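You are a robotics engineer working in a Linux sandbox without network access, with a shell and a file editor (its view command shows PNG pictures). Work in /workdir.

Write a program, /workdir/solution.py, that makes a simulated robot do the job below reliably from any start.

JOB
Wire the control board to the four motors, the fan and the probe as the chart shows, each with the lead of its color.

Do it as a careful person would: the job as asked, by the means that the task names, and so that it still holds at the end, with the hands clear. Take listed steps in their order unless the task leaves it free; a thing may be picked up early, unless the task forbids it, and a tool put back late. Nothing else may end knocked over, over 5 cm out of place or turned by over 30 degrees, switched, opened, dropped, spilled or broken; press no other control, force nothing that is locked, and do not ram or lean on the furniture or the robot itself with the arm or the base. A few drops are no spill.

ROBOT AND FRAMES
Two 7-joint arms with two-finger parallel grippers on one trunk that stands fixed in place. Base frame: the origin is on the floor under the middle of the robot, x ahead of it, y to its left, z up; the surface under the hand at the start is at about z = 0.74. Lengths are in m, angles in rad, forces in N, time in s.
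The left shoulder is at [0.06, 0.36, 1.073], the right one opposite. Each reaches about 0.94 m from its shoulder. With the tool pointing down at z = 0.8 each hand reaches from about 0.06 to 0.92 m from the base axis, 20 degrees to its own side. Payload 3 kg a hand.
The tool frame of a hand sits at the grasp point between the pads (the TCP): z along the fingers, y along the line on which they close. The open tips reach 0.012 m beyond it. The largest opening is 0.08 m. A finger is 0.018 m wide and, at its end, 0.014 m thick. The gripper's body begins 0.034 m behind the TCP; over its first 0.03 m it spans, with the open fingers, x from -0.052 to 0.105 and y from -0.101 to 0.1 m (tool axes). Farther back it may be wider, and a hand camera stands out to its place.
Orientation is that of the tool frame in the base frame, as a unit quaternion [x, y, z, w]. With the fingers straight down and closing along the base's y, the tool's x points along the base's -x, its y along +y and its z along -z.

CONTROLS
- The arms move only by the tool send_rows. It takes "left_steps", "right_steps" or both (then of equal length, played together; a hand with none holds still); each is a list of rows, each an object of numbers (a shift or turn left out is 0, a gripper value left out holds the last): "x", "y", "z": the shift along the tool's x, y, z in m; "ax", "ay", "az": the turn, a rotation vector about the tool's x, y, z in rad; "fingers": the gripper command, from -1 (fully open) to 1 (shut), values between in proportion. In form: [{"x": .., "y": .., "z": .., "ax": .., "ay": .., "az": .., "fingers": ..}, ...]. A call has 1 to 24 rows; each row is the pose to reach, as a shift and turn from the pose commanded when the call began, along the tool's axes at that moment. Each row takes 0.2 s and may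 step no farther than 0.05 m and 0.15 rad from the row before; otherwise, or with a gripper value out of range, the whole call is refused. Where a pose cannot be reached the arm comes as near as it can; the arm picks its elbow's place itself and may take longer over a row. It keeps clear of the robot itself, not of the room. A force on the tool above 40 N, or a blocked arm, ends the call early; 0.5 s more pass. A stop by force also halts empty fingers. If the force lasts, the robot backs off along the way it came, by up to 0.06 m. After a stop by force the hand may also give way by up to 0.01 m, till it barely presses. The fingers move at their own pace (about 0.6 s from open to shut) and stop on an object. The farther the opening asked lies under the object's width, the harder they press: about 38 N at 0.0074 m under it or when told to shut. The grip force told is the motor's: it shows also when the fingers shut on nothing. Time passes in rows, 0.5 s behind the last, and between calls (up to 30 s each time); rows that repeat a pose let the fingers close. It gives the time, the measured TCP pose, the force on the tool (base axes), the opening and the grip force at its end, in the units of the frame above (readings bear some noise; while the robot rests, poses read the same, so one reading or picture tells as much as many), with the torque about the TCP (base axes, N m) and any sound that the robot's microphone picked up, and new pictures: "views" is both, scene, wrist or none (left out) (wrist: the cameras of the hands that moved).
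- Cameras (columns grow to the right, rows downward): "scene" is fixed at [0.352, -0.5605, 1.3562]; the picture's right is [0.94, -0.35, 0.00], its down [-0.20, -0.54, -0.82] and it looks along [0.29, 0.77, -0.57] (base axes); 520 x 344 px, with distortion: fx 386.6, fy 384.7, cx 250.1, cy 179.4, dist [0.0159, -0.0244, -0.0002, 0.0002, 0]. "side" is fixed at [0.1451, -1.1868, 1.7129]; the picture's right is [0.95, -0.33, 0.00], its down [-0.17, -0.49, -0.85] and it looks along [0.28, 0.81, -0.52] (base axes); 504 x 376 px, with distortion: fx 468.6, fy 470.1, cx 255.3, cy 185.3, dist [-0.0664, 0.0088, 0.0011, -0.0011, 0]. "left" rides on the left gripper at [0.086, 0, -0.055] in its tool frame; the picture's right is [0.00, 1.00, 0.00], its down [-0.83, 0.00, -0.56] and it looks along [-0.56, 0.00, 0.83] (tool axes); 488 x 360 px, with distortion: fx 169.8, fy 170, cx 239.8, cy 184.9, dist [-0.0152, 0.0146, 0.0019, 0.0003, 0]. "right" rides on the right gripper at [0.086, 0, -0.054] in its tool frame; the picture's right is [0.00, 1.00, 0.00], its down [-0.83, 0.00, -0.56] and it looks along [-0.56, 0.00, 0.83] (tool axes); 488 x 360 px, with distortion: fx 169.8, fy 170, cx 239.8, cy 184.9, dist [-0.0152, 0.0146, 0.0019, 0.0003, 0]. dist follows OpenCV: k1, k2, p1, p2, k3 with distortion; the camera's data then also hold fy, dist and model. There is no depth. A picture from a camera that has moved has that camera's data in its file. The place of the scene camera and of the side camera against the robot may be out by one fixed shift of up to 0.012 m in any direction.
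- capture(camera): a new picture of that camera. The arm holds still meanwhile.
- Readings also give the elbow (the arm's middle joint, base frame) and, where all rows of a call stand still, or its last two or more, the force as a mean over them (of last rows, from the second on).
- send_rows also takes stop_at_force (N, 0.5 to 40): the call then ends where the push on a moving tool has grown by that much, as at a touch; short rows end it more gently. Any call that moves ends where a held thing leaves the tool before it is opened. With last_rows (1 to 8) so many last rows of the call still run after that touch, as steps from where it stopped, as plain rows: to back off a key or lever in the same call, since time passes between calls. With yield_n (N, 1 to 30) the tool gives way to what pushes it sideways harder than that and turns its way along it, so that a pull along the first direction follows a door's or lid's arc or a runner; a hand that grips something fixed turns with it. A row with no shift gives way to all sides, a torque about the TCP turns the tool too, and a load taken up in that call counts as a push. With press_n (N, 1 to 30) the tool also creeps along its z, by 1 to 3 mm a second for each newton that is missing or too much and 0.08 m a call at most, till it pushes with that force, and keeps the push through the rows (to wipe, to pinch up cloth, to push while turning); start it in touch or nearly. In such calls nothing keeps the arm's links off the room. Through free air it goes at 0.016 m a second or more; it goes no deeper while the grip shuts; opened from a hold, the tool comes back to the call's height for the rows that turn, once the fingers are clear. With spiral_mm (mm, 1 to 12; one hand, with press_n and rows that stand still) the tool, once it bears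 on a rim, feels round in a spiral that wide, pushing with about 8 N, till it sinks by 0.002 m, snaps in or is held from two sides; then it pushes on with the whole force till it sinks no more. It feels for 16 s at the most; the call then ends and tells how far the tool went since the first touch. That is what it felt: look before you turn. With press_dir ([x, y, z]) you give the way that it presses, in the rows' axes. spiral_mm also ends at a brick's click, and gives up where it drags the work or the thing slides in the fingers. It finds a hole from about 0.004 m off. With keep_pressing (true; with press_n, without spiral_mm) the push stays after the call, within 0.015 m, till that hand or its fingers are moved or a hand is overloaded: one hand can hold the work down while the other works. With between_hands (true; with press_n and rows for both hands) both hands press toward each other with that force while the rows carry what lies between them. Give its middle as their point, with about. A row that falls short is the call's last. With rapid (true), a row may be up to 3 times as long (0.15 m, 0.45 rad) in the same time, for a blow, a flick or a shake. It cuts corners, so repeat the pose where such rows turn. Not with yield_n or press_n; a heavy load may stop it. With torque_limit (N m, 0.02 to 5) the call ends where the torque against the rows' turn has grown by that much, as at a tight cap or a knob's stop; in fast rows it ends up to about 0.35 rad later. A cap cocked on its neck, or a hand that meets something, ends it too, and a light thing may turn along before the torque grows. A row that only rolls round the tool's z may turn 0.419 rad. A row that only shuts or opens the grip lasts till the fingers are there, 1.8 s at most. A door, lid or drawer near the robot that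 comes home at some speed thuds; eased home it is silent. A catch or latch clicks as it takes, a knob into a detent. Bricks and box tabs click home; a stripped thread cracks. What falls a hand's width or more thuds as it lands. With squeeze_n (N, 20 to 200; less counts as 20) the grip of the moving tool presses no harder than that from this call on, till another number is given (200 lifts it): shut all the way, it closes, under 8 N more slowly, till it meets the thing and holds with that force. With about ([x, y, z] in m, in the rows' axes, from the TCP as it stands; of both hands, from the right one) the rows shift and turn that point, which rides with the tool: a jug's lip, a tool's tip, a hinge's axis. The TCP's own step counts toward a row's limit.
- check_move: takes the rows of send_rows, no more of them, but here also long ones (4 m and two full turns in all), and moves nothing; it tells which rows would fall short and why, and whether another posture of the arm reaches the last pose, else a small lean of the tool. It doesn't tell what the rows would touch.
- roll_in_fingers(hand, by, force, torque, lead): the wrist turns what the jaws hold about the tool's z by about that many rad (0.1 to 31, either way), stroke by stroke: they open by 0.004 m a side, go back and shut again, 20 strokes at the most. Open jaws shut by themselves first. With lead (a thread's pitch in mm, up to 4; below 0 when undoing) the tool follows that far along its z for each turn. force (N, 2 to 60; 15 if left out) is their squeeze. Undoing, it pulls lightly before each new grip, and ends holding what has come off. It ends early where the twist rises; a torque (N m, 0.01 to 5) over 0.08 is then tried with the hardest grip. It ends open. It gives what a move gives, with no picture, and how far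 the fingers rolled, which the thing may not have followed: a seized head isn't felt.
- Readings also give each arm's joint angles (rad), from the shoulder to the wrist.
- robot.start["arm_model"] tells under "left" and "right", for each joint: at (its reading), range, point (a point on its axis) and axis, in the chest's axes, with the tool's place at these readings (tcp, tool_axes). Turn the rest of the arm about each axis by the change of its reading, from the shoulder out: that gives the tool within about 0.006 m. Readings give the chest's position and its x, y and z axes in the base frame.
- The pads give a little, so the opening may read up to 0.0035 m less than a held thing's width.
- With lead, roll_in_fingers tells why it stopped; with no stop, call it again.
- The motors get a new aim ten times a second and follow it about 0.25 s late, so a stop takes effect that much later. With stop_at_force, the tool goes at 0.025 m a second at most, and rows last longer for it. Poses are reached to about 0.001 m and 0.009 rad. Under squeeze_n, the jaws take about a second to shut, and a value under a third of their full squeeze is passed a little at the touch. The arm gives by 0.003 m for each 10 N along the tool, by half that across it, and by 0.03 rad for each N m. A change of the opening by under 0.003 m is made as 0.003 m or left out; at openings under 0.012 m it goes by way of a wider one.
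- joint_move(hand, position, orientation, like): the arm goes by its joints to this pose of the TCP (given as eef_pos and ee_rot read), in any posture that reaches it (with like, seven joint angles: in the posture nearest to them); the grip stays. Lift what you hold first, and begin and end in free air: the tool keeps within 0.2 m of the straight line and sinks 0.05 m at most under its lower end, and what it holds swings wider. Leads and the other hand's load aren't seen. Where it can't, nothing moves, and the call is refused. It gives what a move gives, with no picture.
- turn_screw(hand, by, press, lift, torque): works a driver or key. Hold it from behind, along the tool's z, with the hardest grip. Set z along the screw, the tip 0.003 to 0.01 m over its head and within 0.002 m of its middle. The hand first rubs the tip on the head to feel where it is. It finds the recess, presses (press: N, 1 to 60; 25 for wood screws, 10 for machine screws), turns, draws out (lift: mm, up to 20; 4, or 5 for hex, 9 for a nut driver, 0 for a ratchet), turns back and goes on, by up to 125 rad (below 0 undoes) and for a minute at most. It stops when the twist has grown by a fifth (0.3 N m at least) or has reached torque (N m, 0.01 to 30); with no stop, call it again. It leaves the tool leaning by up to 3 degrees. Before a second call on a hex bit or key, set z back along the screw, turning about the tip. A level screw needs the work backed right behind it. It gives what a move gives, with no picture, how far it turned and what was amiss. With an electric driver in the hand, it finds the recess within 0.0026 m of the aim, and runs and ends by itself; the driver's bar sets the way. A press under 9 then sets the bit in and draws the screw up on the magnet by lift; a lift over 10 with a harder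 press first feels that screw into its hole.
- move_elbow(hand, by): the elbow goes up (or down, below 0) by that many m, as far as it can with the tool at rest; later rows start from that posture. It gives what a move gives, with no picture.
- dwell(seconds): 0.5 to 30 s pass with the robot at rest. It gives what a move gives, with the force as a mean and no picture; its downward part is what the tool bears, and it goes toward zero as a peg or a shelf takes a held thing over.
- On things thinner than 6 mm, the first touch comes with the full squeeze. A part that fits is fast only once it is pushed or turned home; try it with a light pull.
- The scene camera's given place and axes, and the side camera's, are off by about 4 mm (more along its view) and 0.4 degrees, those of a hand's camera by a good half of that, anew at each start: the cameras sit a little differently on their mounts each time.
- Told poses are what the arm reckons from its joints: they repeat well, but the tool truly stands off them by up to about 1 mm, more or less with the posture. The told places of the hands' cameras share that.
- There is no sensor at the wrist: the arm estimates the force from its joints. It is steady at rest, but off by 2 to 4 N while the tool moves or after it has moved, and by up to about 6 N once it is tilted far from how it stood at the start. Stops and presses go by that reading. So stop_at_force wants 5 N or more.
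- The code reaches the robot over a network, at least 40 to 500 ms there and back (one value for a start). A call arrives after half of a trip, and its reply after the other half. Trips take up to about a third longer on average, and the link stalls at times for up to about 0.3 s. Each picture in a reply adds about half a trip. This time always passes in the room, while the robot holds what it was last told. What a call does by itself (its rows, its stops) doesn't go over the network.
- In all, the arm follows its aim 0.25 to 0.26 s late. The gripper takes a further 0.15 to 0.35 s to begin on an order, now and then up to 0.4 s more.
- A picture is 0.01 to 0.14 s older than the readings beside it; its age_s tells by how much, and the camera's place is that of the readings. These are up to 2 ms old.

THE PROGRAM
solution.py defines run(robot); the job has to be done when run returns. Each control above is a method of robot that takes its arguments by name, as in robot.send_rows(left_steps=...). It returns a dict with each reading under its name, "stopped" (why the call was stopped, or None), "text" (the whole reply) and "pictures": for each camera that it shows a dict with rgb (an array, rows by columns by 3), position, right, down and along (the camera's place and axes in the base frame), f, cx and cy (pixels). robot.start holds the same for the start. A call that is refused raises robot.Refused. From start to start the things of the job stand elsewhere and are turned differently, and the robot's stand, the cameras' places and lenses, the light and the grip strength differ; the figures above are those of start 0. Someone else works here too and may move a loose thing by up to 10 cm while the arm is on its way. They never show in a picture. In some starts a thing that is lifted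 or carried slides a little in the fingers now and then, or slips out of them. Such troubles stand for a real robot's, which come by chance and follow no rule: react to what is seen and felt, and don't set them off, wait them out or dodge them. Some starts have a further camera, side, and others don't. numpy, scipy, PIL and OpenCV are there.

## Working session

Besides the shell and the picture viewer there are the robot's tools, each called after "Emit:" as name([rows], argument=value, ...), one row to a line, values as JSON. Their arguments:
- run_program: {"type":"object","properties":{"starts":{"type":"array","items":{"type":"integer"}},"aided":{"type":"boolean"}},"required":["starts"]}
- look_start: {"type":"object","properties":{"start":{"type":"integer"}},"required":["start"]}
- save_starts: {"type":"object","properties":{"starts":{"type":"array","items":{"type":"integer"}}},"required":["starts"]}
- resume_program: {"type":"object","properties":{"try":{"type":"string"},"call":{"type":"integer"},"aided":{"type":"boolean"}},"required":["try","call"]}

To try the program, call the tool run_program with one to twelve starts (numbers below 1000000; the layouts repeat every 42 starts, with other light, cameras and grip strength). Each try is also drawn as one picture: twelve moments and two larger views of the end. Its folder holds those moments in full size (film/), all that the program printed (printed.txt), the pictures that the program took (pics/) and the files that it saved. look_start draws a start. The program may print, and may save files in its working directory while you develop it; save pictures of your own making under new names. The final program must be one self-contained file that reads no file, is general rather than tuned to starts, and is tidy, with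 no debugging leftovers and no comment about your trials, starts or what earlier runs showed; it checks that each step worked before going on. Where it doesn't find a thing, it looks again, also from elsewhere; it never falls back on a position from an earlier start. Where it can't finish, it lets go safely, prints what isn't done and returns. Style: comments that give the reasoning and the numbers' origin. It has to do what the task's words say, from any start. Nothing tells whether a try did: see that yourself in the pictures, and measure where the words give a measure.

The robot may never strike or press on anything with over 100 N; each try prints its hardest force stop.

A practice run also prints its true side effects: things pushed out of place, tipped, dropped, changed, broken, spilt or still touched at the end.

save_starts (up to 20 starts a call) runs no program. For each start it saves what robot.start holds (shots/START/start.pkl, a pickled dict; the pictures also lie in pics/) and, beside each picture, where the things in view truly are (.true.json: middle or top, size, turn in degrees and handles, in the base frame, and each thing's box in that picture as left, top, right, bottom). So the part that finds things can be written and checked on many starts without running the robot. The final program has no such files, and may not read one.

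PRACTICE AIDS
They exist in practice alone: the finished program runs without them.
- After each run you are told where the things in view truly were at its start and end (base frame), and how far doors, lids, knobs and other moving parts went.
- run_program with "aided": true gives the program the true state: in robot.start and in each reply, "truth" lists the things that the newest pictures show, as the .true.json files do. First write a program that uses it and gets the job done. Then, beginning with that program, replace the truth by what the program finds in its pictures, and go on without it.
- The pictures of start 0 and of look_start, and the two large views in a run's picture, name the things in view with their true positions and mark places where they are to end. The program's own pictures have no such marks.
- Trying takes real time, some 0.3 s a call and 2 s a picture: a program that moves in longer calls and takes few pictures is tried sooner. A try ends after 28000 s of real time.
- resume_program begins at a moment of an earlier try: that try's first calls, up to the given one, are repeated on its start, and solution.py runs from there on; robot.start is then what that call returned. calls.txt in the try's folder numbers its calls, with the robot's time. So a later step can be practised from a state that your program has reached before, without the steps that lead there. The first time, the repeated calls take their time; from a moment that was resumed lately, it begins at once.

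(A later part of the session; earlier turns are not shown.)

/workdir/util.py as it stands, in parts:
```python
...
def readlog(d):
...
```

```bash
cd /workdir; cat src/20_rig.py src/30_plug.py
```

```text
# ------------------------------------------------------------------------ the rig and the chart
class Frame:
    """A place and its axes, to go between a thing's own coordinates and the base frame."""

    def __init__(self, origin, yaw, pitch=0.0, roll=0.0):
        self.origin = np.array(origin, float)
        self.yaw, self.pitch, self.roll = wrap(yaw), pitch, roll
        self.axes = axes_at(yaw, pitch, roll)
        self.ahead = self.axes[:, 0]

    def point(self, local):
        return self.origin + np.asarray(local) @ self.axes.T

    def local(self, points):
        return (np.asarray(points) - self.origin) @ self.axes


def find_board(view):
    """The rig's frame, to a few millimetres, from the board's green top; None if not seen."""
    step = 0.002
    xs, ys = np.arange(0.3, 1.1, step), np.arange(-0.6, 0.8, step)
    top = TABLE_ABOUT + SOCKET_HEIGHT + PCB_MIDDLE[2]
    red, green, blue = (view.at(view.rgb, grid(xs, ys, [top])) + 5).T
    mask = ((green > 1.35 * red) & (green > 1.15 * blue)).reshape(len(xs), -1).astype(np.uint8)
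    mask = cv2.morphologyEx(mask, cv2.MORPH_CLOSE, np.ones((9, 9)))  # bridges the heat sinks
    mask = cv2.morphologyEx(mask, cv2.MORPH_OPEN, np.ones((5, 5)))  # drops the green lead
    for outline in cv2.findContours(mask, cv2.RETR_EXTERNAL, cv2.CHAIN_APPROX_NONE)[0]:
        corners = cv2.boxPoints(cv2.minAreaRect(outline))[:, ::-1] * step + [xs[0], ys[0]]
        short, long = sorted(np.diff(corners[:3], axis=0), key=np.linalg.norm)
        if np.allclose([np.linalg.norm(long), np.linalg.norm(short)], PCB_SIZE, atol=0.018):
            yaw = np.arctan(-long[0] / long[1])
            return Frame(np.r_[corners.mean(0), top] - axes_at(yaw) @ PCB_MIDDLE, yaw)
    return None


def face_patch(view, rig, y, z, half_width, half_height, step):
    """A grey picture of part of the socket face, as seen square on."""
    across, down = (np.arange(-round(h / step), round(h / step) + 1) * step
                    for h in (half_width, half_height))
    points = rig.point(grid([0.0], y - across, z - down))
    return view.at(view.grey, points).reshape(len(across), -1).T.astype(np.float32)


def find_socket(view, rig, y, reach):
    """The middle of the empty socket within reach of y on the face, and how well it matches."""
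    step, half = 0.0002, (0.0084, 0.0062)
    across, down = np.meshgrid(*(np.arange(-round(h / step), round(h / step) + 1) * step for h in half))
    outward = np.maximum(np.abs(across) - SOCKET_RIM[0] / 2, np.abs(down) - SOCKET_RIM[1] / 2)
    face = 0.25 if y in PORTS else 0.6  # the board's face is dark, a device's is grey
    model = np.where(outward < -0.0004, 0.1, np.where(outward < 0.0004, 1.0, face))
    pixel = np.linalg.norm(rig.point([0, y, 0]) - view.position) / view.focal[0]
    model = ndimage.gaussian_filter(model, 0.9 * pixel / step, mode="nearest").astype(np.float32)
    patch = face_patch(view, rig, y, 0.0, half[0] + reach, half[1] + reach, step)
    match = cv2.matchTemplate(ndimage.gaussian_filter(patch, 0.4 * pixel / step), model, cv2.TM_CCOEFF_NORMED)
    row, column = np.unravel_index(match.argmax(), match.shape) - np.array(match.shape) // 2
    return rig.point([0.0, y - column * step, -row * step]), float(match.max())


def fit_rig(rig, sightings):
    """The rig's frame that best explains the (view, y, point) sightings, and their misses in px."""
    def misses(x):
        moved = Frame(rig.origin + x[:3], rig.yaw + x[3])
        return np.concatenate([view.project(moved.point([0, y, 0])) - view.project(point)
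                               for view, y, point in sightings])
    # A weak pull to the old frame keeps the fit determined while few sockets are known.
    x = least_squares(lambda x: np.r_[misses(x) / 0.5, x / [0.006, 0.006, 0.004, 0.03]],
                      np.zeros(4), loss="soft_l1", x_scale=1e-3).x
    return Frame(rig.origin + x[:3], rig.yaw + x[3]), np.linalg.norm(misses(x).reshape(-1, 2), axis=1)


def word_shape(patch):
    """Light lettering in a patch, cut to its own box: (whole word, first letter, aspect)."""
    # A light margin that reaches into the patch fills whole rows or columns; letters don't.
    patch = patch - np.maximum(np.percentile(patch, 10, axis=1)[:, None], patch.min(0)[None, :])
    ink = ramp(patch, np.percentile(patch, 25), np.percentile(patch, 99) + 1e-3).astype(np.float32)
    rows, columns = np.nonzero(ink > 0.5)
    if len(rows) < 20:
        return np.zeros(64 * 16), np.zeros(16 * 16), 1.0
    (top, bottom), (left, right) = (np.percentile(i, [0.3, 99.7]).astype(int) for i in (rows, columns))
    word = ink[top:bottom + 1, left:right + 1]
    shapes = []
    for part, width in ((word, 64), (word[:, :int(0.85 * len(word)) + 1], 16)):
        part = ndimage.gaussian_filter(cv2.resize(part, (width, 16), interpolation=cv2.INTER_AREA), 0.8)
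        part = part.ravel() - part.mean()
        shapes.append(part / (np.linalg.norm(part) + 1e-6))
    return shapes[0], shapes[1], word.shape[1] / word.shape[0]


def read_words(patches, words):
    """Which of the words each patch shows, each being used once; None if that is in doubt."""
    models = []
    for word in words:
        canvas = np.zeros((70, 330), np.uint8)
        cv2.putText(canvas, word, (15, 55), cv2.FONT_HERSHEY_SIMPLEX, 1.8, 255, 7, cv2.LINE_AA)
        models.append(word_shape(ndimage.gaussian_filter(canvas.astype(np.float32), 3)))
    likeness = np.array([[a[0] @ b[0] + a[1] @ b[1] - abs(np.log(a[2] / b[2])) for b in models]
                         for a in map(word_shape, patches)])
    rows, chosen = linear_sum_assignment(-likeness)
    best = likeness[rows, chosen]
    # What is lost by swapping any two answers shows how sure the reading is.
    loss = best[:, None] + best[None, :] - likeness[:, chosen] - likeness[:, chosen].T
    np.fill_diagonal(loss, np.inf)
    trace("read", chosen, best.min(), loss.min())
    return list(chosen) if best.min() > 0.3 and loss.min() > 0.15 else None


def read_labels(rig, views):
    """Name -> y of six sockets, from the labels over them; views holds a view for each y."""
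    patches = [face_patch(view, rig, y, LABEL_RISE, 0.017 if y in PORTS else 0.021, 0.0068, 0.0002)
               for y, view in views.items()]
    order = read_words(patches, NAMES)
    return order and {NAMES[i]: y for i, y in zip(order, views)}


def chart_cells(view):
    """The chart's five colored cells from top to bottom: (color, left end, right end) in px."""
    bars = {}
    for color in HUES:
        # Closing fills in the lettering; a cell is a bar some six times as wide as high.
        mask = cv2.morphologyEx((view.masks[color] > 0.3).astype(np.uint8), cv2.MORPH_CLOSE, np.ones((1, 61)))
        bars[color] = []
        for outline in cv2.findContours(mask, cv2.RETR_EXTERNAL, cv2.CHAIN_APPROX_NONE)[0]:
            left, top, width, height = cv2.boundingRect(outline)
            if width > 40 and height > 4 and width > 3 * height:
                u, v = outline[:, 0].T
                # A hand camera hangs upside down: the chart's left is the picture's right.
                ends = [[u[near].mean(), (v[near].min() + v[near].max()) / 2]
                        for near in (u > left + width - 5, u < left + 4)]
                bars[color].append(np.array(ends))
    if not all(bars.values()):
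        return None
    red = max(bars["red"], key=lambda ends: ends[0, 0] - ends[1, 0])
    cells = [(color, *min(found, key=lambda ends: np.abs(ends - red)[:, 0].sum()))
             for color, found in bars.items()]
    return sorted(cells, key=lambda cell: -cell[1][1])


def read_chart(view):
    """The chart's rows as (board port, lead color, device); None if it cannot be read."""
    cells = chart_cells(view)
    if cells is None:
        return None
    ends = np.array([end for cell in cells for end in cell[1:]])

    def patch(to_pixels, row, left, right):
        """Part of a row. Chart units: the color column spans -0.5 to 0.5, rows are 1 apart."""
        across, down = np.arange(left, right, 0.004), np.arange(row - 0.3, row + 0.3, 0.016)
        uv = cv2.perspectiveTransform(grid(across, down)[None], to_pixels)[0]
        return sample(view.grey, uv).reshape(len(across), -1).T

    # The white cell does not stand out from the sheet. Its row is the one that leaves the others
    # evenly spaced and has a dark port cell beside a light lead cell.
    options = []
    for white in range(6):
        places = np.array([[side, row] for row in range(6) if row != white for side in (-0.5, 0.5)])
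        to_pixels = cv2.findHomography(places, ends)[0]
        if to_pixels is not None and np.abs(cv2.perspectiveTransform(places[None], to_pixels)[0] - ends).max() < 3.5:
            light, dark = (np.median(patch(to_pixels, white, *span)) for span in ((-0.45, 0.45), (-1.15, -0.58)))
            options.append((light / (dark + 1), white, to_pixels))
    if not options:
        return None
    _, white, to_pixels = max(options, key=lambda option: option[0])
    colors = [cell[0] for cell in cells]
    colors.insert(white, "white")
    trace("patches", [patch(to_pixels, row, -1.4, 1.5) for row in range(6)])
    ports = read_words([patch(to_pixels, row, -1.17, -0.55) for row in range(6)], NAMES)
    devices = read_words([patch(to_pixels, row, 0.55, 1.19) for row in range(6)], CHART_NAMES)
    if ports is None or devices is None:
        return None
    return [(NAMES[p], color, NAMES[d]) for p, color, d in zip(ports, colors, devices)]


# ---------------------------------------------------------------------------------------- plugs
def crosses_body(eye, points, margin=0.0, before=np.inf):
    """Whether sight lines (plug frame) pass through the body; before=1: ahead of their points."""
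    with np.errstate(divide="ignore", invalid="ignore"):
        a, b = ((side * (BODY + margin) - eye) / (points - eye) for side in (-1, 1))
    enter, leave = np.minimum(a, b).max(1), np.maximum(a, b).min(1)
    return (enter < leave) & (enter < before)


# Test points in the plug's frame: in the body, just round it, on the nose and on the sleeve.
IN_BODY = np.r_[grid([-12, -6, 0, 6, 12], [-6, 0, 6], [6]), grid([-12, 0, 12], [-6, 6], [-5])] / 1000
ROUND_BODY = np.r_[grid([-12, -4, 4, 12], [-10.5, 10.5], [-7, 8]), grid([-17, 17], [-7.5, 7.5], [-7, 8])] / 1000
ON_NOSE = grid([18, 20.5], [-2.5, 2.5], [3]) / 1000
ON_SLEEVE = grid([-22, -19.5, -17], [0], [1]) / 1000


def plug_scores(view, color, origins, yaw):
    """How much a level plug at each origin looks like the picture: 1 is a perfect match."""
    frame = Frame(origins.mean(0), yaw)
    eye = frame.local(view.position)

    def share(name, local):
        if not len(local):
            return 0.5
        return view.at(view.masks[name], origins[:, None] + local @ frame.axes.T).mean(1)

    body = share(color, IN_BODY) - share(color, ROUND_BODY[~crosses_body(eye, ROUND_BODY, 0.001)])
    nose = share("white", ON_NOSE[~crosses_body(eye, ON_NOSE, 0.0005, 1)])
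    sleeve = share("black", ON_SLEEVE[~crosses_body(eye, ON_SLEEVE, 0.0005, 1)])
    return 0.6 * body + 0.15 * nose + 0.25 * sleeve


def match_plug(view, color, near):
    """The best-matching level plug close to a point: (score, frame)."""
    best = (-1.0, near, 0.0)
    for step, turns in ((0.004, np.arange(0, 360, 15)), (0.0015, np.arange(-12, 13, 4)), (0.0006, (-3, 0, 3))):
        steps = np.arange(-2, 3) * step
        origins = best[1] + grid(steps, steps, [0])
        for yaw in best[2] + np.radians(turns):
            scores = plug_scores(view, color, origins, yaw)
            if scores.max() > best[0]:
                best = (scores.max(), origins[scores.argmax()], yaw)
    return best[0], Frame(*best[1:])


def in_sight(view, points, margin=0):
    """Whether points show in the part of a hand's picture that its fingers never cover."""
    u, v = np.moveaxis(view.project(points), -1, 0)
    return (u > margin) & (u < view.grey.shape[1] - 1 - margin) & (v > margin) & (v < FINGER_ROW - margin)


def find_plugs(view, rig, color):
    """The loose plugs of that color on the bench as (score, frame), best first."""
    step = 0.003
    xs, ys = np.arange(-0.42, 0.08, step), np.arange(-0.62, 0.62, step)
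    local = grid(xs, ys, [BODY[2] - SOCKET_HEIGHT])
    points = rig.point(local)
    usable = in_sight(view, points) & ((local[:, 0] < PLANK[0] - 0.004) | (np.abs(local[:, 1]) > PLANK[1]))
    cover = np.zeros(len(points))
    cover[usable] = view.at(view.masks[color], points[usable])
    # Blurred by 5 mm, a 16 mm body keeps 0.85 of its color and a 4 mm cord only a third.
    cover = ndimage.gaussian_filter(cover.reshape(len(xs), -1), 0.005 / step).ravel()
    found = []
    for _ in range(8):
        if cover.max() < 0.5:
            break
        near = points[cover.argmax()]
        cover[np.linalg.norm(points - near, axis=1) < 0.018] = 0
        found.append(match_plug(view, color, near))
    plugs = []
    for score, frame in sorted(found, key=lambda item: -item[0]):
        if score > 0.2 and all(np.linalg.norm(frame.origin - other.origin) > 0.014 for _, other in plugs):
            plugs.append((score, frame))
    return plugs


def outline(eye, half):
    """Points on the edges that bound a box as seen from eye, and those edges' directions."""
    points, directions = [], []
    for k in range(3):
        i, j = (k + 1) % 3, (k + 2) % 3
        for a, b in grid([-1, 1], [-1, 1]):
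            if (a * eye[i] > half[i]) != (b * eye[j] > half[j]):
                for t in np.linspace(-0.75, 0.75, 6):
                    point = np.zeros(3)
                    point[[i, j, k]] = a * half[i], b * half[j], t * half[k]
                    points.append(point)
                    directions.append(np.eye(3)[k])
    return np.array(points), np.array(directions)


def fit_outline(view, color, frame_of, spread, reaches):
    """Fit the body's outline to the picture's edges.

    frame_of(x) gives the plug's frame for the unknowns x, which are 0 give or take spread;
    reaches lists how many pixels to search in each round. Gives (x, share of edge points met).
    """
    x = np.zeros(len(spread))
    mask = view.masks[color]
    for reach in reaches:
        frame = frame_of(x)
        local, directions = outline(frame.local(view.position), BODY - EDGE_ROUNDING)
        uv = view.project(frame.point(local))
        normals = (view.project(frame.point(local + 0.001 * directions)) - uv)[:, ::-1] * [1, -1]
        normals /= np.linalg.norm(normals, axis=1, keepdims=True) + 1e-9
        normals *= np.sign(((uv - view.project(frame.origin)) * normals).sum(1))[:, None]
        steps = np.arange(-reach, reach + 0.01, 0.125)

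        def profile(image, offset):
            return sample(image, uv[:, None] + (steps[:, None] + offset) * normals[:, None])

        # An edge is a jump in the picture with the plug's color inside it and not outside.
        jump = np.linalg.norm(profile(view.balanced, 0.75) - profile(view.balanced, -0.75), axis=2)
        leaves = profile(mask, -2.0) * (1 - np.minimum(profile(mask, 2.0), profile(mask, 3.5)))
        strength = ndimage.gaussian_filter1d(jump, 4, axis=1) * ramp(leaves, 0.1, 0.5)
        edge = uv + steps[strength.argmax(1), None] * normals
        seen = strength.max(1) > 0.08

        def misses(x):
            return seen * ((view.project(frame_of(x).point(local)) - edge) * normals).sum(1)

        x = least_squares(lambda x: np.r_[misses(x) / 0.7, x / spread], x, loss="soft_l1", x_scale=spread).x
    return x, np.mean(seen & (np.abs(misses(x)) < 1.2))


def refine_lying(view, color, plug):
    """A plug that lies on the bench, placed to a fraction of a millimetre: (frame, share met)."""
    def frame_of(x):
        return Frame(plug.origin + [x[0], x[1], 0.0], plug.yaw + x[2])
    x, met = fit_outline(view, color, frame_of, np.array([0.002, 0.002, 0.1]), (3.5, 2))
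    return frame_of(x), met


def refine_held(view, color, plug):
    """A plug between the pads, which leave it free only to slide and tip: (frame, share met)."""
    def frame_of(x):
        return Frame(plug.origin + axes_at(plug.yaw) @ x[:3], plug.yaw + x[3], plug.pitch + x[4])
    x, met = fit_outline(view, color, frame_of, np.array([0.001, 0.0006, 0.002, 0.02, 0.05]), (7, 4, 2))
    return frame_of(x), met
```

```bash
cd /workdir; cat base0.py devlog.py lib.py util.py show.py mont.py; cat solution.py | head -220; nproc; free -g
```

```text
import numpy as np, cv2
from scipy.spatial.transform import Rotation as Rot

DOWN=np.diag([-1.,1.,-1.])
def ori(yaw=0.,pitch=0.):
    # pitch>0: fingers lean forward
    return Rot.from_euler('z',yaw).as_matrix()@Rot.from_euler('y',-pitch).as_matrix()@DOWN
class Arm:
    def __init__(s,robot,name):
        s.r=robot; s.n=name; s.last=robot.start
        s.p=np.array(robot.start[name+'_eef_pos']); s.R=Rot.from_quat(robot.start[name+'_ee_rot']).as_matrix()
    def rows(s,p,R,step=0.04,hold=0,fingers=None):
        d=s.R.T@(np.array(p)-s.p); w=Rot.from_matrix(s.R.T@R).as_rotvec()
        n=max(1,int(np.ceil(max(np.linalg.norm(d)/step,np.linalg.norm(w)/0.13))))
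        out=[]
        for k in list(range(1,n+1))+[n]*hold:
            r=dict(zip(['x','y','z','ax','ay','az'],map(float,np.r_[d,w]*k/n)))
            if fingers is not None: r['fingers']=float(fingers)
            out.append(r)
        return out
    def go(s,p,R=None,step=0.04,hold=0,fingers=None,**kw):
        R=s.R if R is None else R
        o=s.r.send_rows(**{s.n+'_steps':s.rows(p,R,step,hold,fingers)},**kw)
        s.last=o
        mp=np.array(o[s.n+'_eef_pos']); mR=Rot.from_quat(o[s.n+'_ee_rot']).as_matrix()
        print(s.n,'t',o['time'],'to',np.round(p,4),'err',np.round((mp-p)*1000,1),np.round(Rot.from_matrix(mR@R.T).as_rotvec(),3),'F',o[s.n+'_force'],o[s.n+'_ft_torque'],'gap',o[s.n+'_finger_gap'],o[s.n+'_finger_force'],o['stopped'])
        s.p,s.R=np.array(p,float),R
        if 'now the measured' in o['text']: s.p,s.R=mp,mR
        s.mp=mp
        return o
def gap(g): return 1-g/0.04
def extra(o):
    e=[l for l in o['text'].split('\n') if not l.startswith(('left_','right_','chest','time','left joints','stops so far','stopped in'))]
    if e: print('   ',e)


# ---- development wrapper (not part of the final program)
import pickle as _pk
class _Log:
    def __init__(s, r):
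        s._r = r; s.start = r.start; s.Refused = r.Refused; s.n = 0; s.f = open('log.pkl', 'wb'); s._put('start', {}, r.start)
    def _put(s, name, kw, o):
        d = dict(o); d['pictures'] = {c: dict(p, rgb=cv2.imencode('.png', p['rgb'])[1]) for c, p in o.get('pictures', {}).items()}
        _pk.dump((s.n, name, kw, d), s.f); s.f.flush()
    def __getattr__(s, name):
        def call(**kw):
            o = getattr(s._r, name)(**kw); s.n += 1; s._put(name, kw, o); return o
        return call
_run = run
def run(robot):
    import builtins, traceback
    lg = _Log(robot); globals()['print'] = lambda *a: builtins.print(f'[{lg.n}]', *a)
    try:
        _run(lg)
    except Exception:
        builtins.print(traceback.format_exc())
    builtins.print(' ' * 3000)
import glob
from util import load,readlog,handpic,save,pickle,json
from mont import mont
for _f in sorted(glob.glob('/workdir/src/*.py')): exec(compile(open(_f).read(),_f,'exec'))
np.set_printoptions(precision=2,suppress=True,linewidth=170)
def pose(o,c): return np.array(o[c+'_eef_pos']),Rotation.from_quat(o[c+'_ee_rot']).as_matrix()
TR={}
def trace(*a):
    TR[a[0]]=a[1:]
    if a[0]!='patches' and TR.get('on',1): print('   ',*a)
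import itertools,time
def draw(im,v,fr,col=(0,255,255),Z=1,o=(0,0),half=None):
    half=BODY if half is None else half
    V=grid([-1,1],[-1,1],[-1,1])*half
    uv=(v.project(fr.point(np.r_[V,[[0,0,0.007],[TIP,0,0.004]]]))-o+.5)*Z-.5
    P=lambda i:tuple(np.round(uv[i]).astype(int).tolist())
    for i in range(8):
        for j in range(i):
            if bin(i^j).count('1')==1: cv2.line(im,P(i),P(j),col,1)
    cv2.line(im,P(8),P(9),col,1)
def zoom(v,fr,Z=3,r=40,txt=''):
    o=np.round(v.project(fr.origin)).astype(int)-r
    im=cv2.getRectSubPix(np.ascontiguousarray(v.pixels[:,:,::-1]),(2*r,2*r),(float(o[0]+r-.5),float(o[1]+r-.5)))
    im=cv2.resize(im,None,fx=Z,fy=Z,interpolation=cv2.INTER_CUBIC); draw(im,v,fr,Z=Z,o=o)
    return im[::-1,::-1].copy()
def true_plugs(T):
    out=[]
    for t in T:
        if 'plug' in t['name'] and 'white' not in t['name']:
            y=np.radians(t['yaw']+90); out.append((t['name'].split()[0],Frame(t['centre']-0.0045*unit(y),y)))
        if t['name']=='white lead':
            e=np.array(sorted(sorted(t['corners'])[2:],key=lambda c:c[1])); d=e[1]-e[0]; y=np.arctan2(-d[0],d[1])
            out+=[('white',Frame(q+0.0198*unit(y),y)) for q in e]
    return out
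import numpy as np, cv2, json, pickle
def load(path):
    p=json.load(open(path.replace('.png','.json')))
    p={k:(np.array(v) if isinstance(v,list) else v) for k,v in p.items()}
    p['rgb']=cv2.imread(path)[:,:,::-1].copy()
    return p
def proj(p,X):
    X=np.asarray(X,float); d=X-p['position']
    z=d@p['along']; x=d@p['right']/z; y=d@p['down']/z
    k1,k2,p1,p2,k3=p['dist']; r2=x*x+y*y; g=1+k1*r2+k2*r2*r2+k3*r2**3
    xd=x*g+2*p1*x*y+p2*(r2+2*x*x); yd=y*g+p1*(r2+2*y*y)+2*p2*x*y
    u=p['f']*xd+p['cx']; v=p['fy']*yd+p['cy']
    bad=(z<=0)|(r2>4)
    return np.stack([np.where(bad,-1e4,u),np.where(bad,-1e4,v)],-1)
def ray(p,uv):
    uv=np.asarray(uv,float).reshape(-1,1,2)
    K=np.array([[p['f'],0,p['cx']],[0,p['fy'],p['cy']],[0,0,1]])
    n=cv2.undistortPointsIter(uv,K,np.array(p['dist'],float),None,None,(3,50,1e-9)).reshape(-1,2)
    return n[:,:1]*p['right']+n[:,1:]*p['down']+p['along']
def onz(p,uv,z):
    d=ray(p,uv); return p['position']+d*((z-p['position'][2])/d[:,2:])
def warp(p,o,eu,ev,w,h,interp=cv2.INTER_CUBIC):
    u,v=np.meshgrid(np.arange(w),np.arange(h))
    X=np.array(o)+u[...,None]*np.array(eu)+v[...,None]*np.array(ev)
    m=proj(p,X).astype(np.float32)
    return cv2.remap(p['rgb'],m[...,0],m[...,1],interp)
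def top(p,z=0.745,res=0.001,x1=1.0,y1=0.7,x0=0.3,y0=-0.4):
    im=warp(p,[x1,y1,z],[0,-res,0],[-res,0,0],int((y1-y0)/res),int((x1-x0)/res))
    return im
def save(f,rgb): cv2.imwrite(f,np.ascontiguousarray(rgb[:,:,::-1]) if rgb.ndim==3 else rgb)
def readlog(d):
    out={}
    with open(d+'/log.pkl','rb') as f:
        while True:
            try: n,name,kw,o=pickle.load(f)
            except Exception: break
            for p in o['pictures'].values(): p['rgb']=cv2.imdecode(p['rgb'],1)
            o['_name'],o['_kw']=name,kw; out[n]=o
    return out
def handpic(o):
    for c in ['left','right']:
        if c in o['pictures']: return c,o['pictures'][c]
import sys,glob,cv2
from mont import mont
# show.py run a b [cols scale crop]
d=glob.glob(f'runs/{int(sys.argv[1]):03d}_*')[0]; a,b=int(sys.argv[2]),int(sys.argv[3])
fs=[f for f in sorted(glob.glob(d+'/pics/*.png')) if a<=int(f.split('/')[-1].split('_')[0])<=b]
fs.sort(key=lambda f:int(f.split('/')[-1].split('_')[0]))
cols=int(sys.argv[4]) if len(sys.argv)>4 else 4; sc=float(sys.argv[5]) if len(sys.argv)>5 else 1
crop=eval(sys.argv[6]) if len(sys.argv)>6 else None
mont([cv2.imread(f)[::-1,::-1] if ('left' in f or 'right' in f) else cv2.imread(f) for f in fs],'tmp/m.png',cols,sc,labels=[f.split('/')[-1] for f in fs],crop=crop)
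print(len(fs))
import sys, cv2, numpy as np
def mont(files, out, cols=3, scale=1.0, labels=None, crop=None):
    ims=[]
    for i,f in enumerate(files):
        im=cv2.imread(f) if isinstance(f,str) else f.copy()
        if crop: im=im[crop[1]:crop[3],crop[0]:crop[2]]
        im=cv2.resize(im,None,fx=scale,fy=scale,interpolation=cv2.INTER_CUBIC)
        lab=labels[i] if labels else (f if isinstance(f,str) else str(i))
        cv2.putText(im,lab[-40:],(3,12),cv2.FONT_HERSHEY_SIMPLEX,0.4,(0,255,255),1)
        ims.append(im)
    h=max(i.shape[0] for i in ims); w=max(i.shape[1] for i in ims)
    rows=(len(ims)+cols-1)//cols
    M=np.zeros((rows*h,cols*w,3),np.uint8)
    for k,im in enumerate(ims):
        M[(k//cols)*h:(k//cols)*h+im.shape[0],(k%cols)*w:(k%cols)*w+im.shape[1]]=im
    cv2.imwrite(out,M)
if __name__=='__main__':
    mont(sys.argv[4:],sys.argv[1],int(sys.argv[2]),float(sys.argv[3]))
import numpy as np, cv2
from scipy.spatial.transform import Rotation as Rot

DOWN=np.diag([-1.,1.,-1.])
def ori(yaw=0.,pitch=0.):
    # pitch>0: fingers lean forward
    return Rot.from_euler('z',yaw).as_matrix()@Rot.from_euler('y',-pitch).as_matrix()@DOWN
class Arm:
    def __init__(s,robot,name):
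        s.r=robot; s.n=name; s.last=robot.start
        s.p=np.array(robot.start[name+'_eef_pos']); s.R=Rot.from_quat(robot.start[name+'_ee_rot']).as_matrix()
    def rows(s,p,R,step=0.04,hold=0,fingers=None):
        d=s.R.T@(np.array(p)-s.p); w=Rot.from_matrix(s.R.T@R).as_rotvec()
        n=max(1,int(np.ceil(max(np.linalg.norm(d)/step,np.linalg.norm(w)/0.13))))
        out=[]
        for k in list(range(1,n+1))+[n]*hold:
            r=dict(zip(['x','y','z','ax','ay','az'],map(float,np.r_[d,w]*k/n)))
            if fingers is not None: r['fingers']=float(fingers)
            out.append(r)
        return out
    def go(s,p,R=None,step=0.04,hold=0,fingers=None,**kw):
        R=s.R if R is None else R
        o=s.r.send_rows(**{s.n+'_steps':s.rows(p,R,step,hold,fingers)},**kw)
        s.last=o
        mp=np.array(o[s.n+'_eef_pos']); mR=Rot.from_quat(o[s.n+'_ee_rot']).as_matrix()
        print(s.n,'t',o['time'],'to',np.round(p,4),'err',np.round((mp-p)*1000,1),np.round(Rot.from_matrix(mR@R.T).as_rotvec(),3),'F',o[s.n+'_force'],o[s.n+'_ft_torque'],'gap',o[s.n+'_finger_gap'],o[s.n+'_finger_force'],o['stopped'])
        s.p,s.R=np.array(p,float),R
        if 'now the measured' in o['text']: s.p,s.R=mp,mR
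        s.mp=mp
        return o
def gap(g): return 1-g/0.04
def extra(o):
    e=[l for l in o['text'].split('\n') if not l.startswith(('left_','right_','chest','time','left joints','stops so far','stopped in'))]
    if e: print('   ',e)
def proj(p,X):
    X=np.asarray(X,float); d=X-p['position']
    z=d@p['along']; x=d@p['right']/z; y=d@p['down']/z
    k1,k2,p1,p2,k3=p['dist']; r2=x*x+y*y; g=1+k1*r2+k2*r2*r2+k3*r2**3
    u=p['f']*x*g+p['cx']; v=p['fy']*y*g+p['cy']
    bad=(z<=0)|(r2>4)
    return np.stack([np.where(bad,-1e4,u),np.where(bad,-1e4,v)],-1)
def run(robot):
    P=np.radians(15)
    L=Arm(robot,'left'); R=Arm(robot,'right')
    R.go([0.55,-0.25,0.97],ori(0,np.radians(25)),hold=2,views='wrist')
    p=L.go([0.62,0.18,0.97],ori(0,np.radians(25)),hold=2,views='wrist')['pictures']['left']
    v,u=np.mgrid[:400,:550]; m=proj(p,np.stack([1.1-v*.002,0.7-u*.002,0*u+.793],-1)).astype(np.float32)
    im=cv2.remap(p['rgb'],m[...,0],m[...,1],1).astype(float)+5
    g=(im[...,1]>1.35*im[...,0])&(im[...,1]>1.15*im[...,2])
    m=cv2.morphologyEx(g.astype(np.uint8),cv2.MORPH_CLOSE,np.ones((9,9)))
    n,l,st,ce=cv2.connectedComponentsWithStats(m); k=1+st[1:,4].argmax()
    (u,v),(w,h),a=cv2.minAreaRect(np.argwhere(l==k)[:,::-1].astype(np.float32))
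    fx,yc=1.1-v*.002-0.044,0.7-u*.002; print('face',fx,yc,w,h,a)
    L.go([fx-0.03,yc-0.02,1.0],ori(0,np.radians(42)),hold=2,views='wrist')
    L.go([fx-0.04,yc,0.88],ori(0,P))
    L.go([fx-0.02,yc,0.825],ori(0,P),hold=2,views='wrist')
    L.go([fx-0.02,yc+0.245,0.825],ori(0,P),hold=2,views='wrist')
    R.go([fx-0.04,yc-0.245,0.88],ori(0,P))
    R.go([fx-0.02,yc-0.245,0.825],ori(0,P),hold=2,views='wrist')
    R.go([fx-0.12,yc-0.3,0.93],ori(0,P),hold=2,views='wrist')
    L.go([fx-0.12,yc+0.2,0.93],ori(0,P),hold=2,views='wrist')
    for A,name,s in [(L,'red plug',0.09),(R,'white lead',-0.315)]:
        T=[t for t in A.last['truth'] if t['name']==name]
        if 'plug' in name:
            t=min(T,key=lambda t:t['centre'][1]); c=np.array(t['centre']); yaw=np.radians(t['yaw']+90)
        else:
            e=np.array(sorted(sorted(T[0]['corners'])[2:],key=lambda c:c[1])); d=e[1]-e[0]; yaw=np.arctan2(-d[0],d[1]); c=e[0]+0.0243*np.array([np.cos(yaw),np.sin(yaw),0])
        a=np.array([np.cos(yaw),np.sin(yaw),0]); g=np.r_[c[:2],0.758]-0.008*a
        A.go(g+[0,0,0.07],ori(yaw,P),hold=2,fingers=gap(0.028),views='wrist')
        A.go(g,step=0.015,hold=2,views='wrist')
        A.go(g,fingers=1,hold=1,views='wrist')
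        A.go(g+[0,0,0.04],step=0.015,hold=1)
        t=np.array([fx-0.0265,yc+s,0.781])
        A.go(t+[-0.03,0,0.02],ori(0,P),step=0.02,hold=1)
        A.go(t+[-0.03,0,0],step=0.02,hold=2,views='wrist')
        A.go(t+[-0.012,0,-0.005],step=0.02,hold=2,views='both')
        if A is L: A.go([fx-0.15,yc+0.2,0.8])


# ---- development wrapper (not part of the final program)
import pickle as _pk
class _Log:
    def __init__(s, r):
        s._r = r; s.start = r.start; s.Refused = r.Refused; s.n = 0; s.f = open('log.pkl', 'wb'); s._put('start', {}, r.start)
    def _put(s, name, kw, o):
        d = dict(o); d['pictures'] = {c: dict(p, rgb=cv2.imencode('.png', p['rgb'])[1]) for c, p in o.get('pictures', {}).items()}
        _pk.dump((s.n, name, kw, d), s.f); s.f.flush()
    def __getattr__(s, name):
        def call(**kw):
            o = getattr(s._r, name)(**kw); s.n += 1; s._put(name, kw, o); return o
        return call
_run = run
def run(robot):
    import builtins, traceback
    lg = _Log(robot); globals()['print'] = lambda *a: builtins.print(f'[{lg.n}]', *a)
    try:
        _run(lg)
    except Exception:
        builtins.print(traceback.format_exc())
    builtins.print(' ' * 3000)
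2
               total        used        free      shared  buff/cache   available
Mem:               3           0           3           0           0           3
Swap:              0           0           0
```

```bash
cd /workdir; cat t_plug.py t_rig.py; python show.py 6 1 25 4 0.8; ls runs; ls runs/006_start0
```

```text
from lib import *
ims=[];lab=[];good=[];bad=[]
for s in [0,1,7,10,14,23,31,36]:
    L=readlog(f'runs/006_start{s}'); T=true_plugs(L[0]['truth'])
    M={c:np.median([measure_mount(L[n]['pictures'][c],*pose(L[n],c),0.08) for n in ns],0) for c,ns in [('left',[0,2,3,5,6]),('right',[0,1,8,9])]}
    V=lambda n,**k:View(handpic(L[n])[1],M[handpic(L[n])[0]],**k)
    rig=find_board(V(2))
    for n in [9,10]:
        v=V(n); t=time.time()
        for c in COLORS:
            F=find_plugs(v,rig,c); Tc=[f for k,f in T if k==c]
            for sc,f in F:
                q=min(Tc,key=lambda q:np.linalg.norm(q.origin-f.origin)); e=np.linalg.norm(q.origin-f.origin)*1000; a=abs(np.degrees(wrap(q.yaw-f.yaw)))
                (good if e<8 and a<25 else bad).append((s,n,c,round(sc,2),round(e),round(a),round(abs(f.origin[1]-v.position[1]),2)))
            for q in Tc:
                if in_sight(v,q.origin,15) and not any(np.linalg.norm(q.origin-f.origin)<.01 for _,f in F): print('missed',s,n,c)
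        t=time.time()-t
    for c,(a,b,d) in [('red',(11,13,17)),('white',(19,21,25))]:
        v=V(a); h=handpic(L[a])[0]; sc,f=min(find_plugs(v,rig,c),key=lambda f:np.linalg.norm(f[1].origin-pose(L[a],h)[0]))
        f,met=refine_lying(v,c,f); q=min([f for k,f in T if k==c],key=lambda q:np.linalg.norm(q.origin-f.origin))
        ims.append(zoom(v,f,r=30,Z=4)); lab.append(f'{s} {sc:.2f} {met:.2f}')
        p0,R0=pose(L[b],h); loc=R0.T@(f.origin-p0); loc[1]=0; p1,R1=pose(L[d],h); g=Frame(p1+R1@loc,0); v=V(d); g2,met2=refine_held(v,c,g)
        ims.append(zoom(v,g2,r=30,Z=4)); lab.append(f'{met2:.2f}')
        print(s,c,(f.origin-q.origin)*1000,round(np.degrees(f.yaw-q.yaw),1),'held',(g2.origin-g.origin)*1000,np.degrees([g2.yaw,g2.pitch]),round(t,2))
G=np.array([g[3:] for g in good],float); print(len(G),np.percentile(G,[0,5,50,95,100],axis=0)); print(sorted(good,key=lambda g:g[3])[:5]); print([tuple(map(str,b)) for b in bad])
mont(ims,'tmp/m.png',8,1,labels=lab)
from lib import *
ims=[]
for s in [0,1,7,10,14,23,31,36]:
    L=readlog(f'runs/006_start{s}')
    M={c:np.median([measure_mount(L[n]['pictures'][c],*pose(L[n],c),0.08) for n in ns],0) for c,ns in [('left',[0,2,3,5,6]),('right',[0,1,8,9])]}
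    V=lambda n,**k:View(handpic(L[n])[1],M[handpic(L[n])[0]],**k)
    rig=find_board(V(2)); r0=rig.origin*1000; b=V(5); l=V(6); r=V(8)
    views={**{y:b for y in PORTS},**{y:(l if y>0 else r) for y in DEVICES}}
    for ys,reach in [(PORTS[2:4],.012),(PORTS,.008),(PORTS+DEVICES,.006)]:
        F=[(views[y],y,*find_socket(views[y],rig,y,reach)) for y in ys]
        rig,miss=fit_rig(rig,[f[:3] for f in F if f[3]>0.4])
    print(s,r0,rig.origin*1000,round(rig.yaw,4),np.array([f[3] for f in F]),miss.max())
    print(list(read_labels(rig,{y:views[y] for y in PORTS}) or []),list(read_labels(rig,{y:views[y] for y in DEVICES}) or []))
    print(read_chart(V(3,table_rgb=b.table_rgb)))
    ims.append(cv2.cvtColor(np.vstack(TR['patches'][0]).astype(np.uint8),cv2.COLOR_GRAY2BGR))
mont(ims,'tmp/m.png',4,0.6)
16
003_start0
004_start0
005_start0
006_start0
006_start1
006_start10
006_start14
006_start23
006_start31
006_start36
006_start7
calls.txt
film
film.png
log.pkl
pics
printed.txt
solution.py
```

View /workdir/start0/pics/000_scene.png

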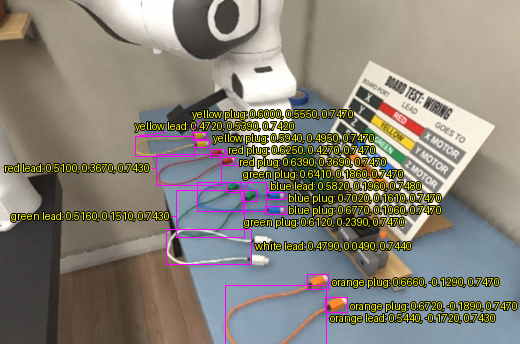

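View /workdir/tmp/m.png

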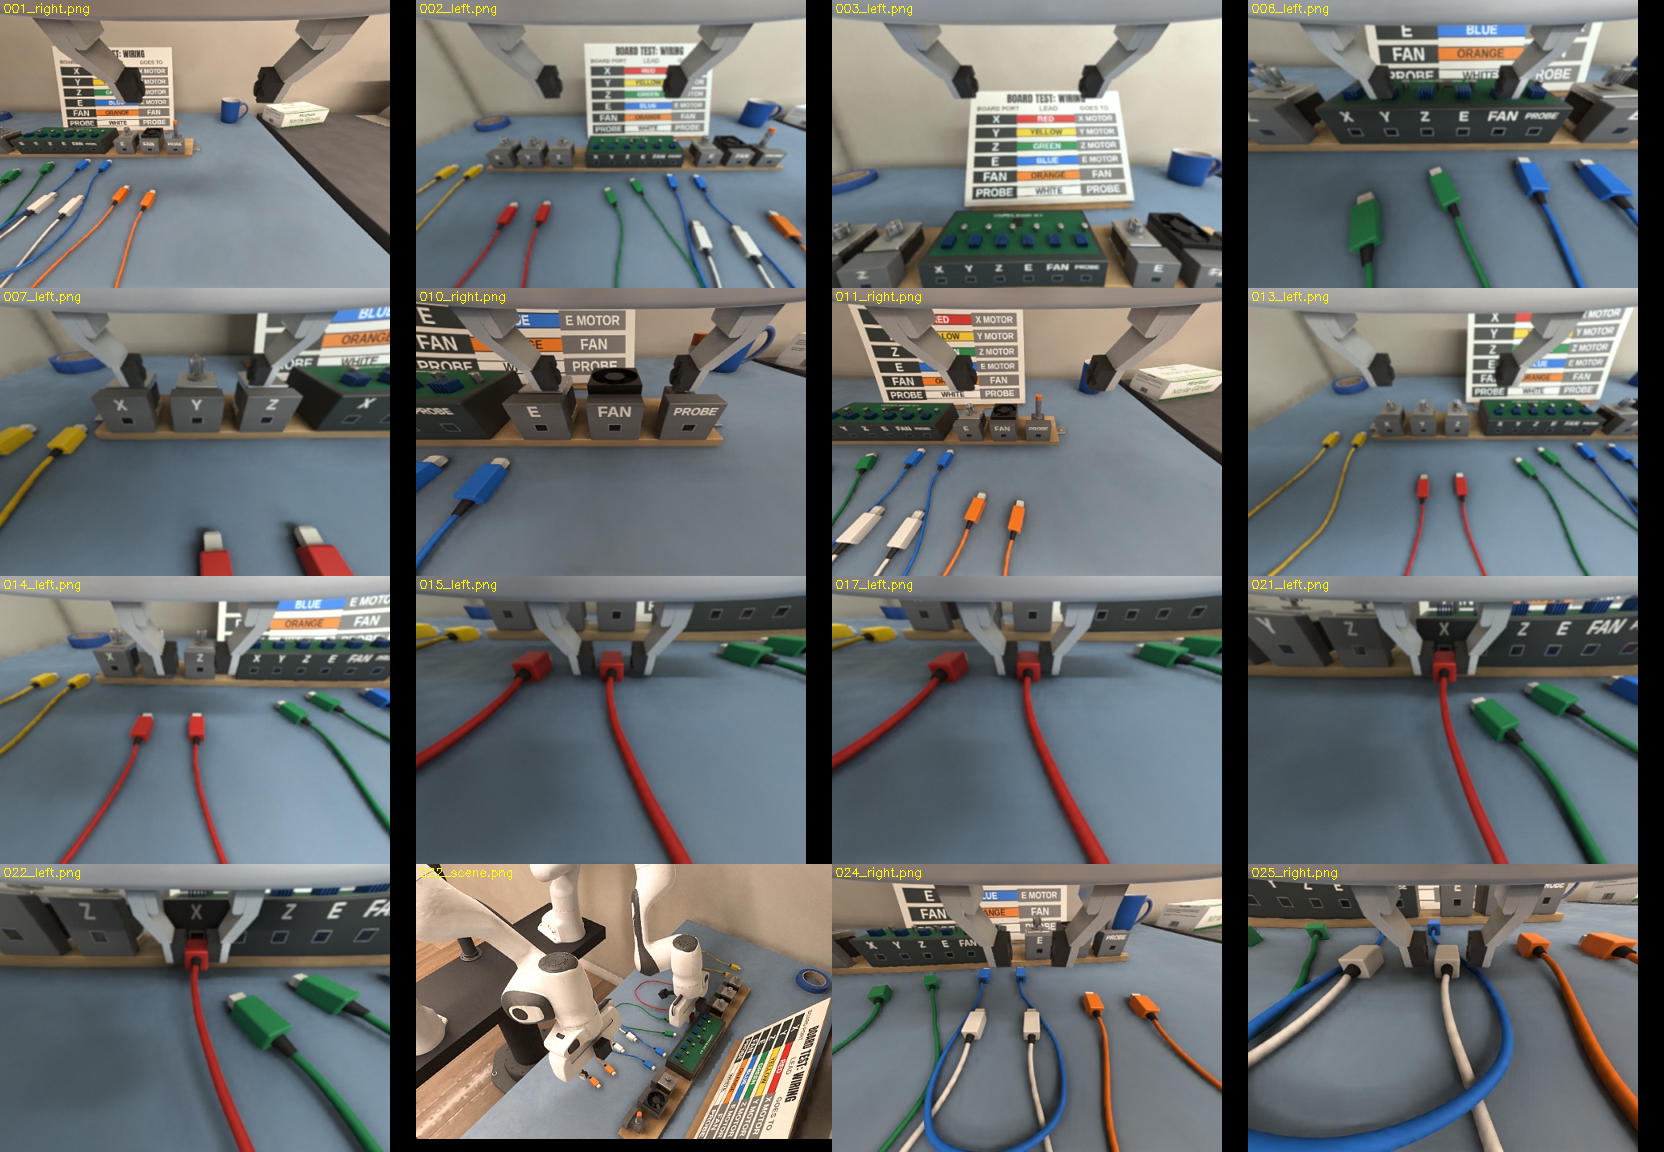

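```bash
cd /workdir; cut -c1-210 runs/005_start0/printed.txt | tail -62; python - <<'E'
from util import *
L=readlog('runs/006_start0')
print(L[13]['text']); print({k:v for k,v in L[13].items() if k not in('pictures','truth','text','_kw')})
E
```

```text
time: 25.2
left_eef_pos: [0.6312, 0.3678, 0.7582]
left_ee_rot: [-0.121, 0.984, 0.016, 0.129]
left_force: [1.1, 1.3, 2.4]
left_mean force: [1.16, 1.25, 2.45]
left_ft_torque: [-0.09, 0.04, -0.06]
left_finger_gap: 0.015
left_finger_force: 37.8
left_joint angles: [-0.185, 0.628, 0.077, 2.183, -0.813, 0.105, 0.916]
left_elbow: [0.309, 0.4001, 1.28]
right_eef_pos: [0.6397, -0.1222, 0.9302]
right_ee_rot: [-0.001, 0.991, -0.001, 0.132]
right_force: [0.8, 3.3, 0.3]
right_mean force: [0.82, 3.3, 0.34]
right_ft_torque: [-0.43, -0.02, 0.0]
right_finger_gap: 0.08
right_finger_force: 0.1
right_joint angles: [0.26, 0.326, 0.136, 2.1, -0.309, 0.49, 0.639]
right_elbow: [0.23, -0.3031, 1.3459]
left joints allow a turn about the tool's z of: [4.887, -2.618]
chest position: [-0.0, -0.0001, 1.0732]
chest axes: [[1.0, 0.0, 0.0], [0.0, 1.0, 0.0], [0.0, 0.0, 1.0]]
{'stopped': None, 'time': 25.2, 'left_eef_pos': [0.6312, 0.3678, 0.7582], 'left_ee_rot': [-0.121, 0.984, 0.016, 0.129], 'left_force': [1.1, 1.3, 2.4], 'left_mean force': [1.16, 1.25, 2.45], 'left_ft_torque': [-0.09, 0.04, -0.06], 'left_finger_gap': 0.015, 'left_finger_force': 37.8, 'left_joint angles': [-0.185, 0.628, 0.077, 2.183, -0.813, 0.105, 0.916], 'left_elbow': [0.309, 0.4001, 1.28], 'right_eef_pos': [0.6397, -0.1222, 0.9302], 'right_ee_rot': [-0.001, 0.991, -0.001, 0.132], 'right_force': [0.8, 3.3, 0.3], 'right_mean force': [0.82, 3.3, 0.34], 'right_ft_torque': [-0.43, -0.02, 0.0], 'right_finger_gap': 0.08, 'right_finger_force': 0.1, 'right_joint angles': [0.26, 0.326, 0.136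, 2.1, -0.309, 0.49, 0.639], 'right_elbow': [0.23, -0.3031, 1.3459], "left joints allow a turn about the tool's z of": [4.887, -2.618], 'chest position': [-0.0, -0.0001, 1.0732], 'chest axes': [[1.0, 0.0, 0.0], [0.0, 1.0, 0.0], [0.0, 0.0, 1.0]], '_name': 'send_rows'}
```

```bash
cd /workdir; grep -v '^\s*$' runs/005_start0/printed.txt | cut -c1-170 | tail -42; grep -v '^\s*$' runs/004_start0/printed.txt | grep -i "stop\|reach\|command" | cut -c1-420 | head -8
```

```text
left t 70.5 to [0.73   0.272  0.7765] err [ 0.5  0.6 -0.4] [-0.002 -0.002  0.002] F [2.8, 0.5, 2.2] [0.03, 0.33, 0.02] gap 0.0154 37.7 None
left t 71.5 to [0.73   0.273  0.7765] err [ 0.8  0.8 -0.4] [-0.002  0.     0.002] F [2.3, 0.4, 2.7] [0.0, 0.23, 0.04] gap 0.0154 37.8 None
left t 73.9 to [0.736  0.273  0.7765] err [-2.2  0.5 -0.3] [0.    0.002 0.004] F [-7.2, 2.1, 4.1] [-0.18, 0.08, 0.03] gap 0.0154 38.6 None
RES 3 0 pre [-2.2  3.8 -0.4] at [ 0.8  3.5 -0.3] [-7.07, 2.2, 4.0]
left t 75.2 to [0.73   0.273  0.7765] err [0.9 0.5 0.3] [-0.002 -0.002  0.002] F [-0.2, 1.7, 1.7] [-0.13, 0.02, -0.01] gap 0.0154 38.1 None
left t 76.4 to [0.73   0.27   0.7765] err [0.1 0.8 0.1] [-0.002  0.     0.002] F [1.4, 1.6, 0.1] [-0.14, 0.11, 0.0] gap 0.0154 37.9 None
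left t 77.6 to [0.735  0.27   0.7765] err [-0.1 -0.3  0.3] [-0.002  0.     0.002] F [-2.0, -0.1, 2.7] [-0.13, -0.03, -0.04] gap 0.0154 38.4 None
RES 2 [ 1.9 -0.3  0.3] [-2.0, 0.2, 3.01]
left t 78.7 to [0.736  0.27   0.7765] err [-0.7 -0.3  0.3] [-0.002  0.     0.002] F [-2.8, -1.3, 2.8] [-0.04, 0.03, -0.06] gap 0.0154 38.1 None
RES 3 [ 2.3 -0.3  0.3] [-2.86, -1.2, 2.86]
left t 79.9 to [0.737  0.27   0.7765] err [-1.5 -0.3  0.4] [-0.002  0.     0.002] F [-3.5, -1.3, 3.1] [-0.03, 0.03, -0.07] gap 0.0154 37.8 None
RES 4 [ 2.5 -0.3  0.4] [-3.53, -1.28, 3.03]
left t 81.1 to [0.738  0.27   0.7765] err [-2.  -0.3  0.5] [0.    0.002 0.002] F [-5.5, -0.1, 3.8] [-0.1, 0.0, 0.0] gap 0.0154 38.7 None
RES 5 [ 3.  -0.3  0.5] [-5.51, -0.21, 3.82]
left t 82.2 to [0.739  0.27   0.7765] err [-1.7 -0.4  0.4] [-0.002  0.002  0.002] F [-8.1, -0.9, 4.4] [-0.06, -0.02, 0.01] gap 0.0154 37.8 None
RES 6 [ 4.3 -0.4  0.4] [-7.98, -0.86, 4.39]
left t 83.4 to [0.74   0.27   0.7765] err [-2.7 -0.4  0.4] [-0.002  0.002  0.002] F [-8.0, -0.8, 4.5] [-0.08, 0.02, -0.02] gap 0.0154 38.0 None
RES 7 [ 4.3 -0.4  0.4] [-8.01, -0.86, 4.46]
left t 84.6 to [0.741  0.27   0.7765] err [-3.2 -0.4  0.4] [0.    0.004 0.002] F [-10.8, -1.2, 4.9] [-0.03, -0.01, 0.0] gap 0.0154 38.3 None
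RES 8 [ 4.8 -0.4  0.4] [-10.64, -1.23, 4.77]
left t 85.8 to [0.742  0.27   0.7765] err [-3.8 -0.5  0.4] [0.    0.006 0.002] F [-12.0, -1.8, 4.5] [0.11, 0.07, 0.01] gap 0.0154 37.7 None
RES 9 [ 5.2 -0.5  0.4] [-12.04, -1.86, 4.54]
left t 86.9 to [0.743  0.27   0.7765] err [-4.6 -0.5  0.5] [0.    0.006 0.002] F [-13.4, -1.7, 4.8] [0.11, 0.08, 0.01] gap 0.0154 37.6 None
RES 10 [ 5.4 -0.5  0.5] [-13.39, -1.73, 4.86]
left t 88.1 to [0.744  0.27   0.7765] err [-3.2 -0.3  0.4] [0.    0.004 0.002] F [-11.2, -2.7, 2.9] [0.14, -0.02, -0.02] gap 0.0154 38.1 None
RES 11 [ 7.8 -0.3  0.4] [-11.16, -2.49, 2.94]
left t 89.3 to [0.745  0.27   0.7765] err [-3.1 -0.4  0.5] [0.    0.004 0.002] F [-11.1, -1.1, 3.6] [0.05, 0.0, 0.02] gap 0.0154 38.1 None
    ['heard: snap']
RES 12 [ 8.9 -0.4  0.5] [-11.13, -1.12, 3.6]
left t 90.4 to [0.746  0.27   0.7765] err [-3.4 -0.1  0.3] [0.    0.004 0.002] F [-11.6, -0.7, 3.6] [0.02, 0.06, -0.02] gap 0.0154 38.4 None
RES 13 [ 9.6 -0.1  0.3] [-11.44, -0.7, 3.49]
left t 91.6 to [0.747  0.27   0.7765] err [-4.4 -0.1  0.3] [0.    0.004 0.   ] F [-14.1, -0.5, 4.4] [0.0, 0.03, -0.06] gap 0.0154 38.0 None
RES 14 [ 9.6 -0.1  0.3] [-14.09, -0.47, 4.39]
left t 92.8 to [0.748  0.27   0.7765] err [-5.4 -0.1  0.3] [0.    0.004 0.   ] F [-18.4, -1.1, 5.6] [0.01, -0.02, -0.05] gap 0.0154 37.7 None
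RES 15 [ 9.6 -0.1  0.3] [-18.49, -1.07, 5.69]
left t 93.9 to [0.749  0.27   0.7765] err [-6.4 -0.1  0.3] [0.    0.004 0.   ] F [-21.7, -0.2, 6.7] [0.02, -0.05, -0.04] gap 0.0154 38.1 None
RES 16 [ 9.6 -0.1  0.3] [-21.78, -0.27, 6.71]
left t 95.1 to [0.75   0.27   0.7765] err [-7.4 -0.1  0.3] [0.    0.006 0.   ] F [-25.1, 0.6, 7.8] [0.01, -0.09, -0.04] gap 0.0154 37.7 None
RES 17 [ 9.6 -0.1  0.3] [-25.18, 0.57, 7.78]
left t 96.2 to [0.7426 0.2699 0.7768] err [ 0.   0.  -0.1] [-0.002  0.     0.   ] F [-0.8, -2.7, -0.2] [0.01, 0.09, -0.01] gap 0.0154 37.9 None
left t 97.6 to [0.7426 0.2699 0.7768] err [ 0.5  0.6 -0.2] [-0.002  0.     0.   ] F [1.4, 0.6, 0.4] [-0.08, 0.14, 0.01] gap 0.0234 0.1 None
left t 99.4 to [0.7426 0.2699 0.8168] err [0.5 0.8 0.4] [-0.002  0.     0.   ] F [2.0, 0.4, -0.3] [-0.1, 0.14, -0.08] gap 0.0234 0.0 None
left t 24.6 to [0.739  0.27   0.7725] err [-5.7 -0.1 -1.2] [ 0.002  0.008 -0.   ] F [-2.7, 0.1, 1.2] [0.15, 0.18, -0.01] gap 0.0154 38.1 stopped in row 3 (left hand): the force on the tool passed its limit at 41 N (the readings are from after the stop); the commanded pose is now the measured one
stops so far: 1, the hardest at 41 N
stopped in row 3 (left hand): the force on the tool passed its limit at 41 N (the readings are from after the stop); the commanded pose is now the measured one
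    ['stops so far: 1, the hardest at 41 N', 'stopped in row 3 (left hand): the force on the tool passed its limit at 41 N (the readings are from after the stop); the commanded pose is now the measured one']
stops so far: 1, the hardest at 41 N
    ['stops so far: 1, the hardest at 41 N']
left t 26.7 to [0.741  0.27   0.7725] err [-6.5 -0.8 -1.2] [0.   0.01 0.  ] F [-2.1, -0.7, 2.4] [0.16, 0.23, 0.08] gap 0.0154 37.8 stopped in row 2 (left hand): the force on the tool passed its limit at 46 N (the readings are from after the stop); the commanded pose is now the measured one
stops so far: 2, the hardest at 46 N
```

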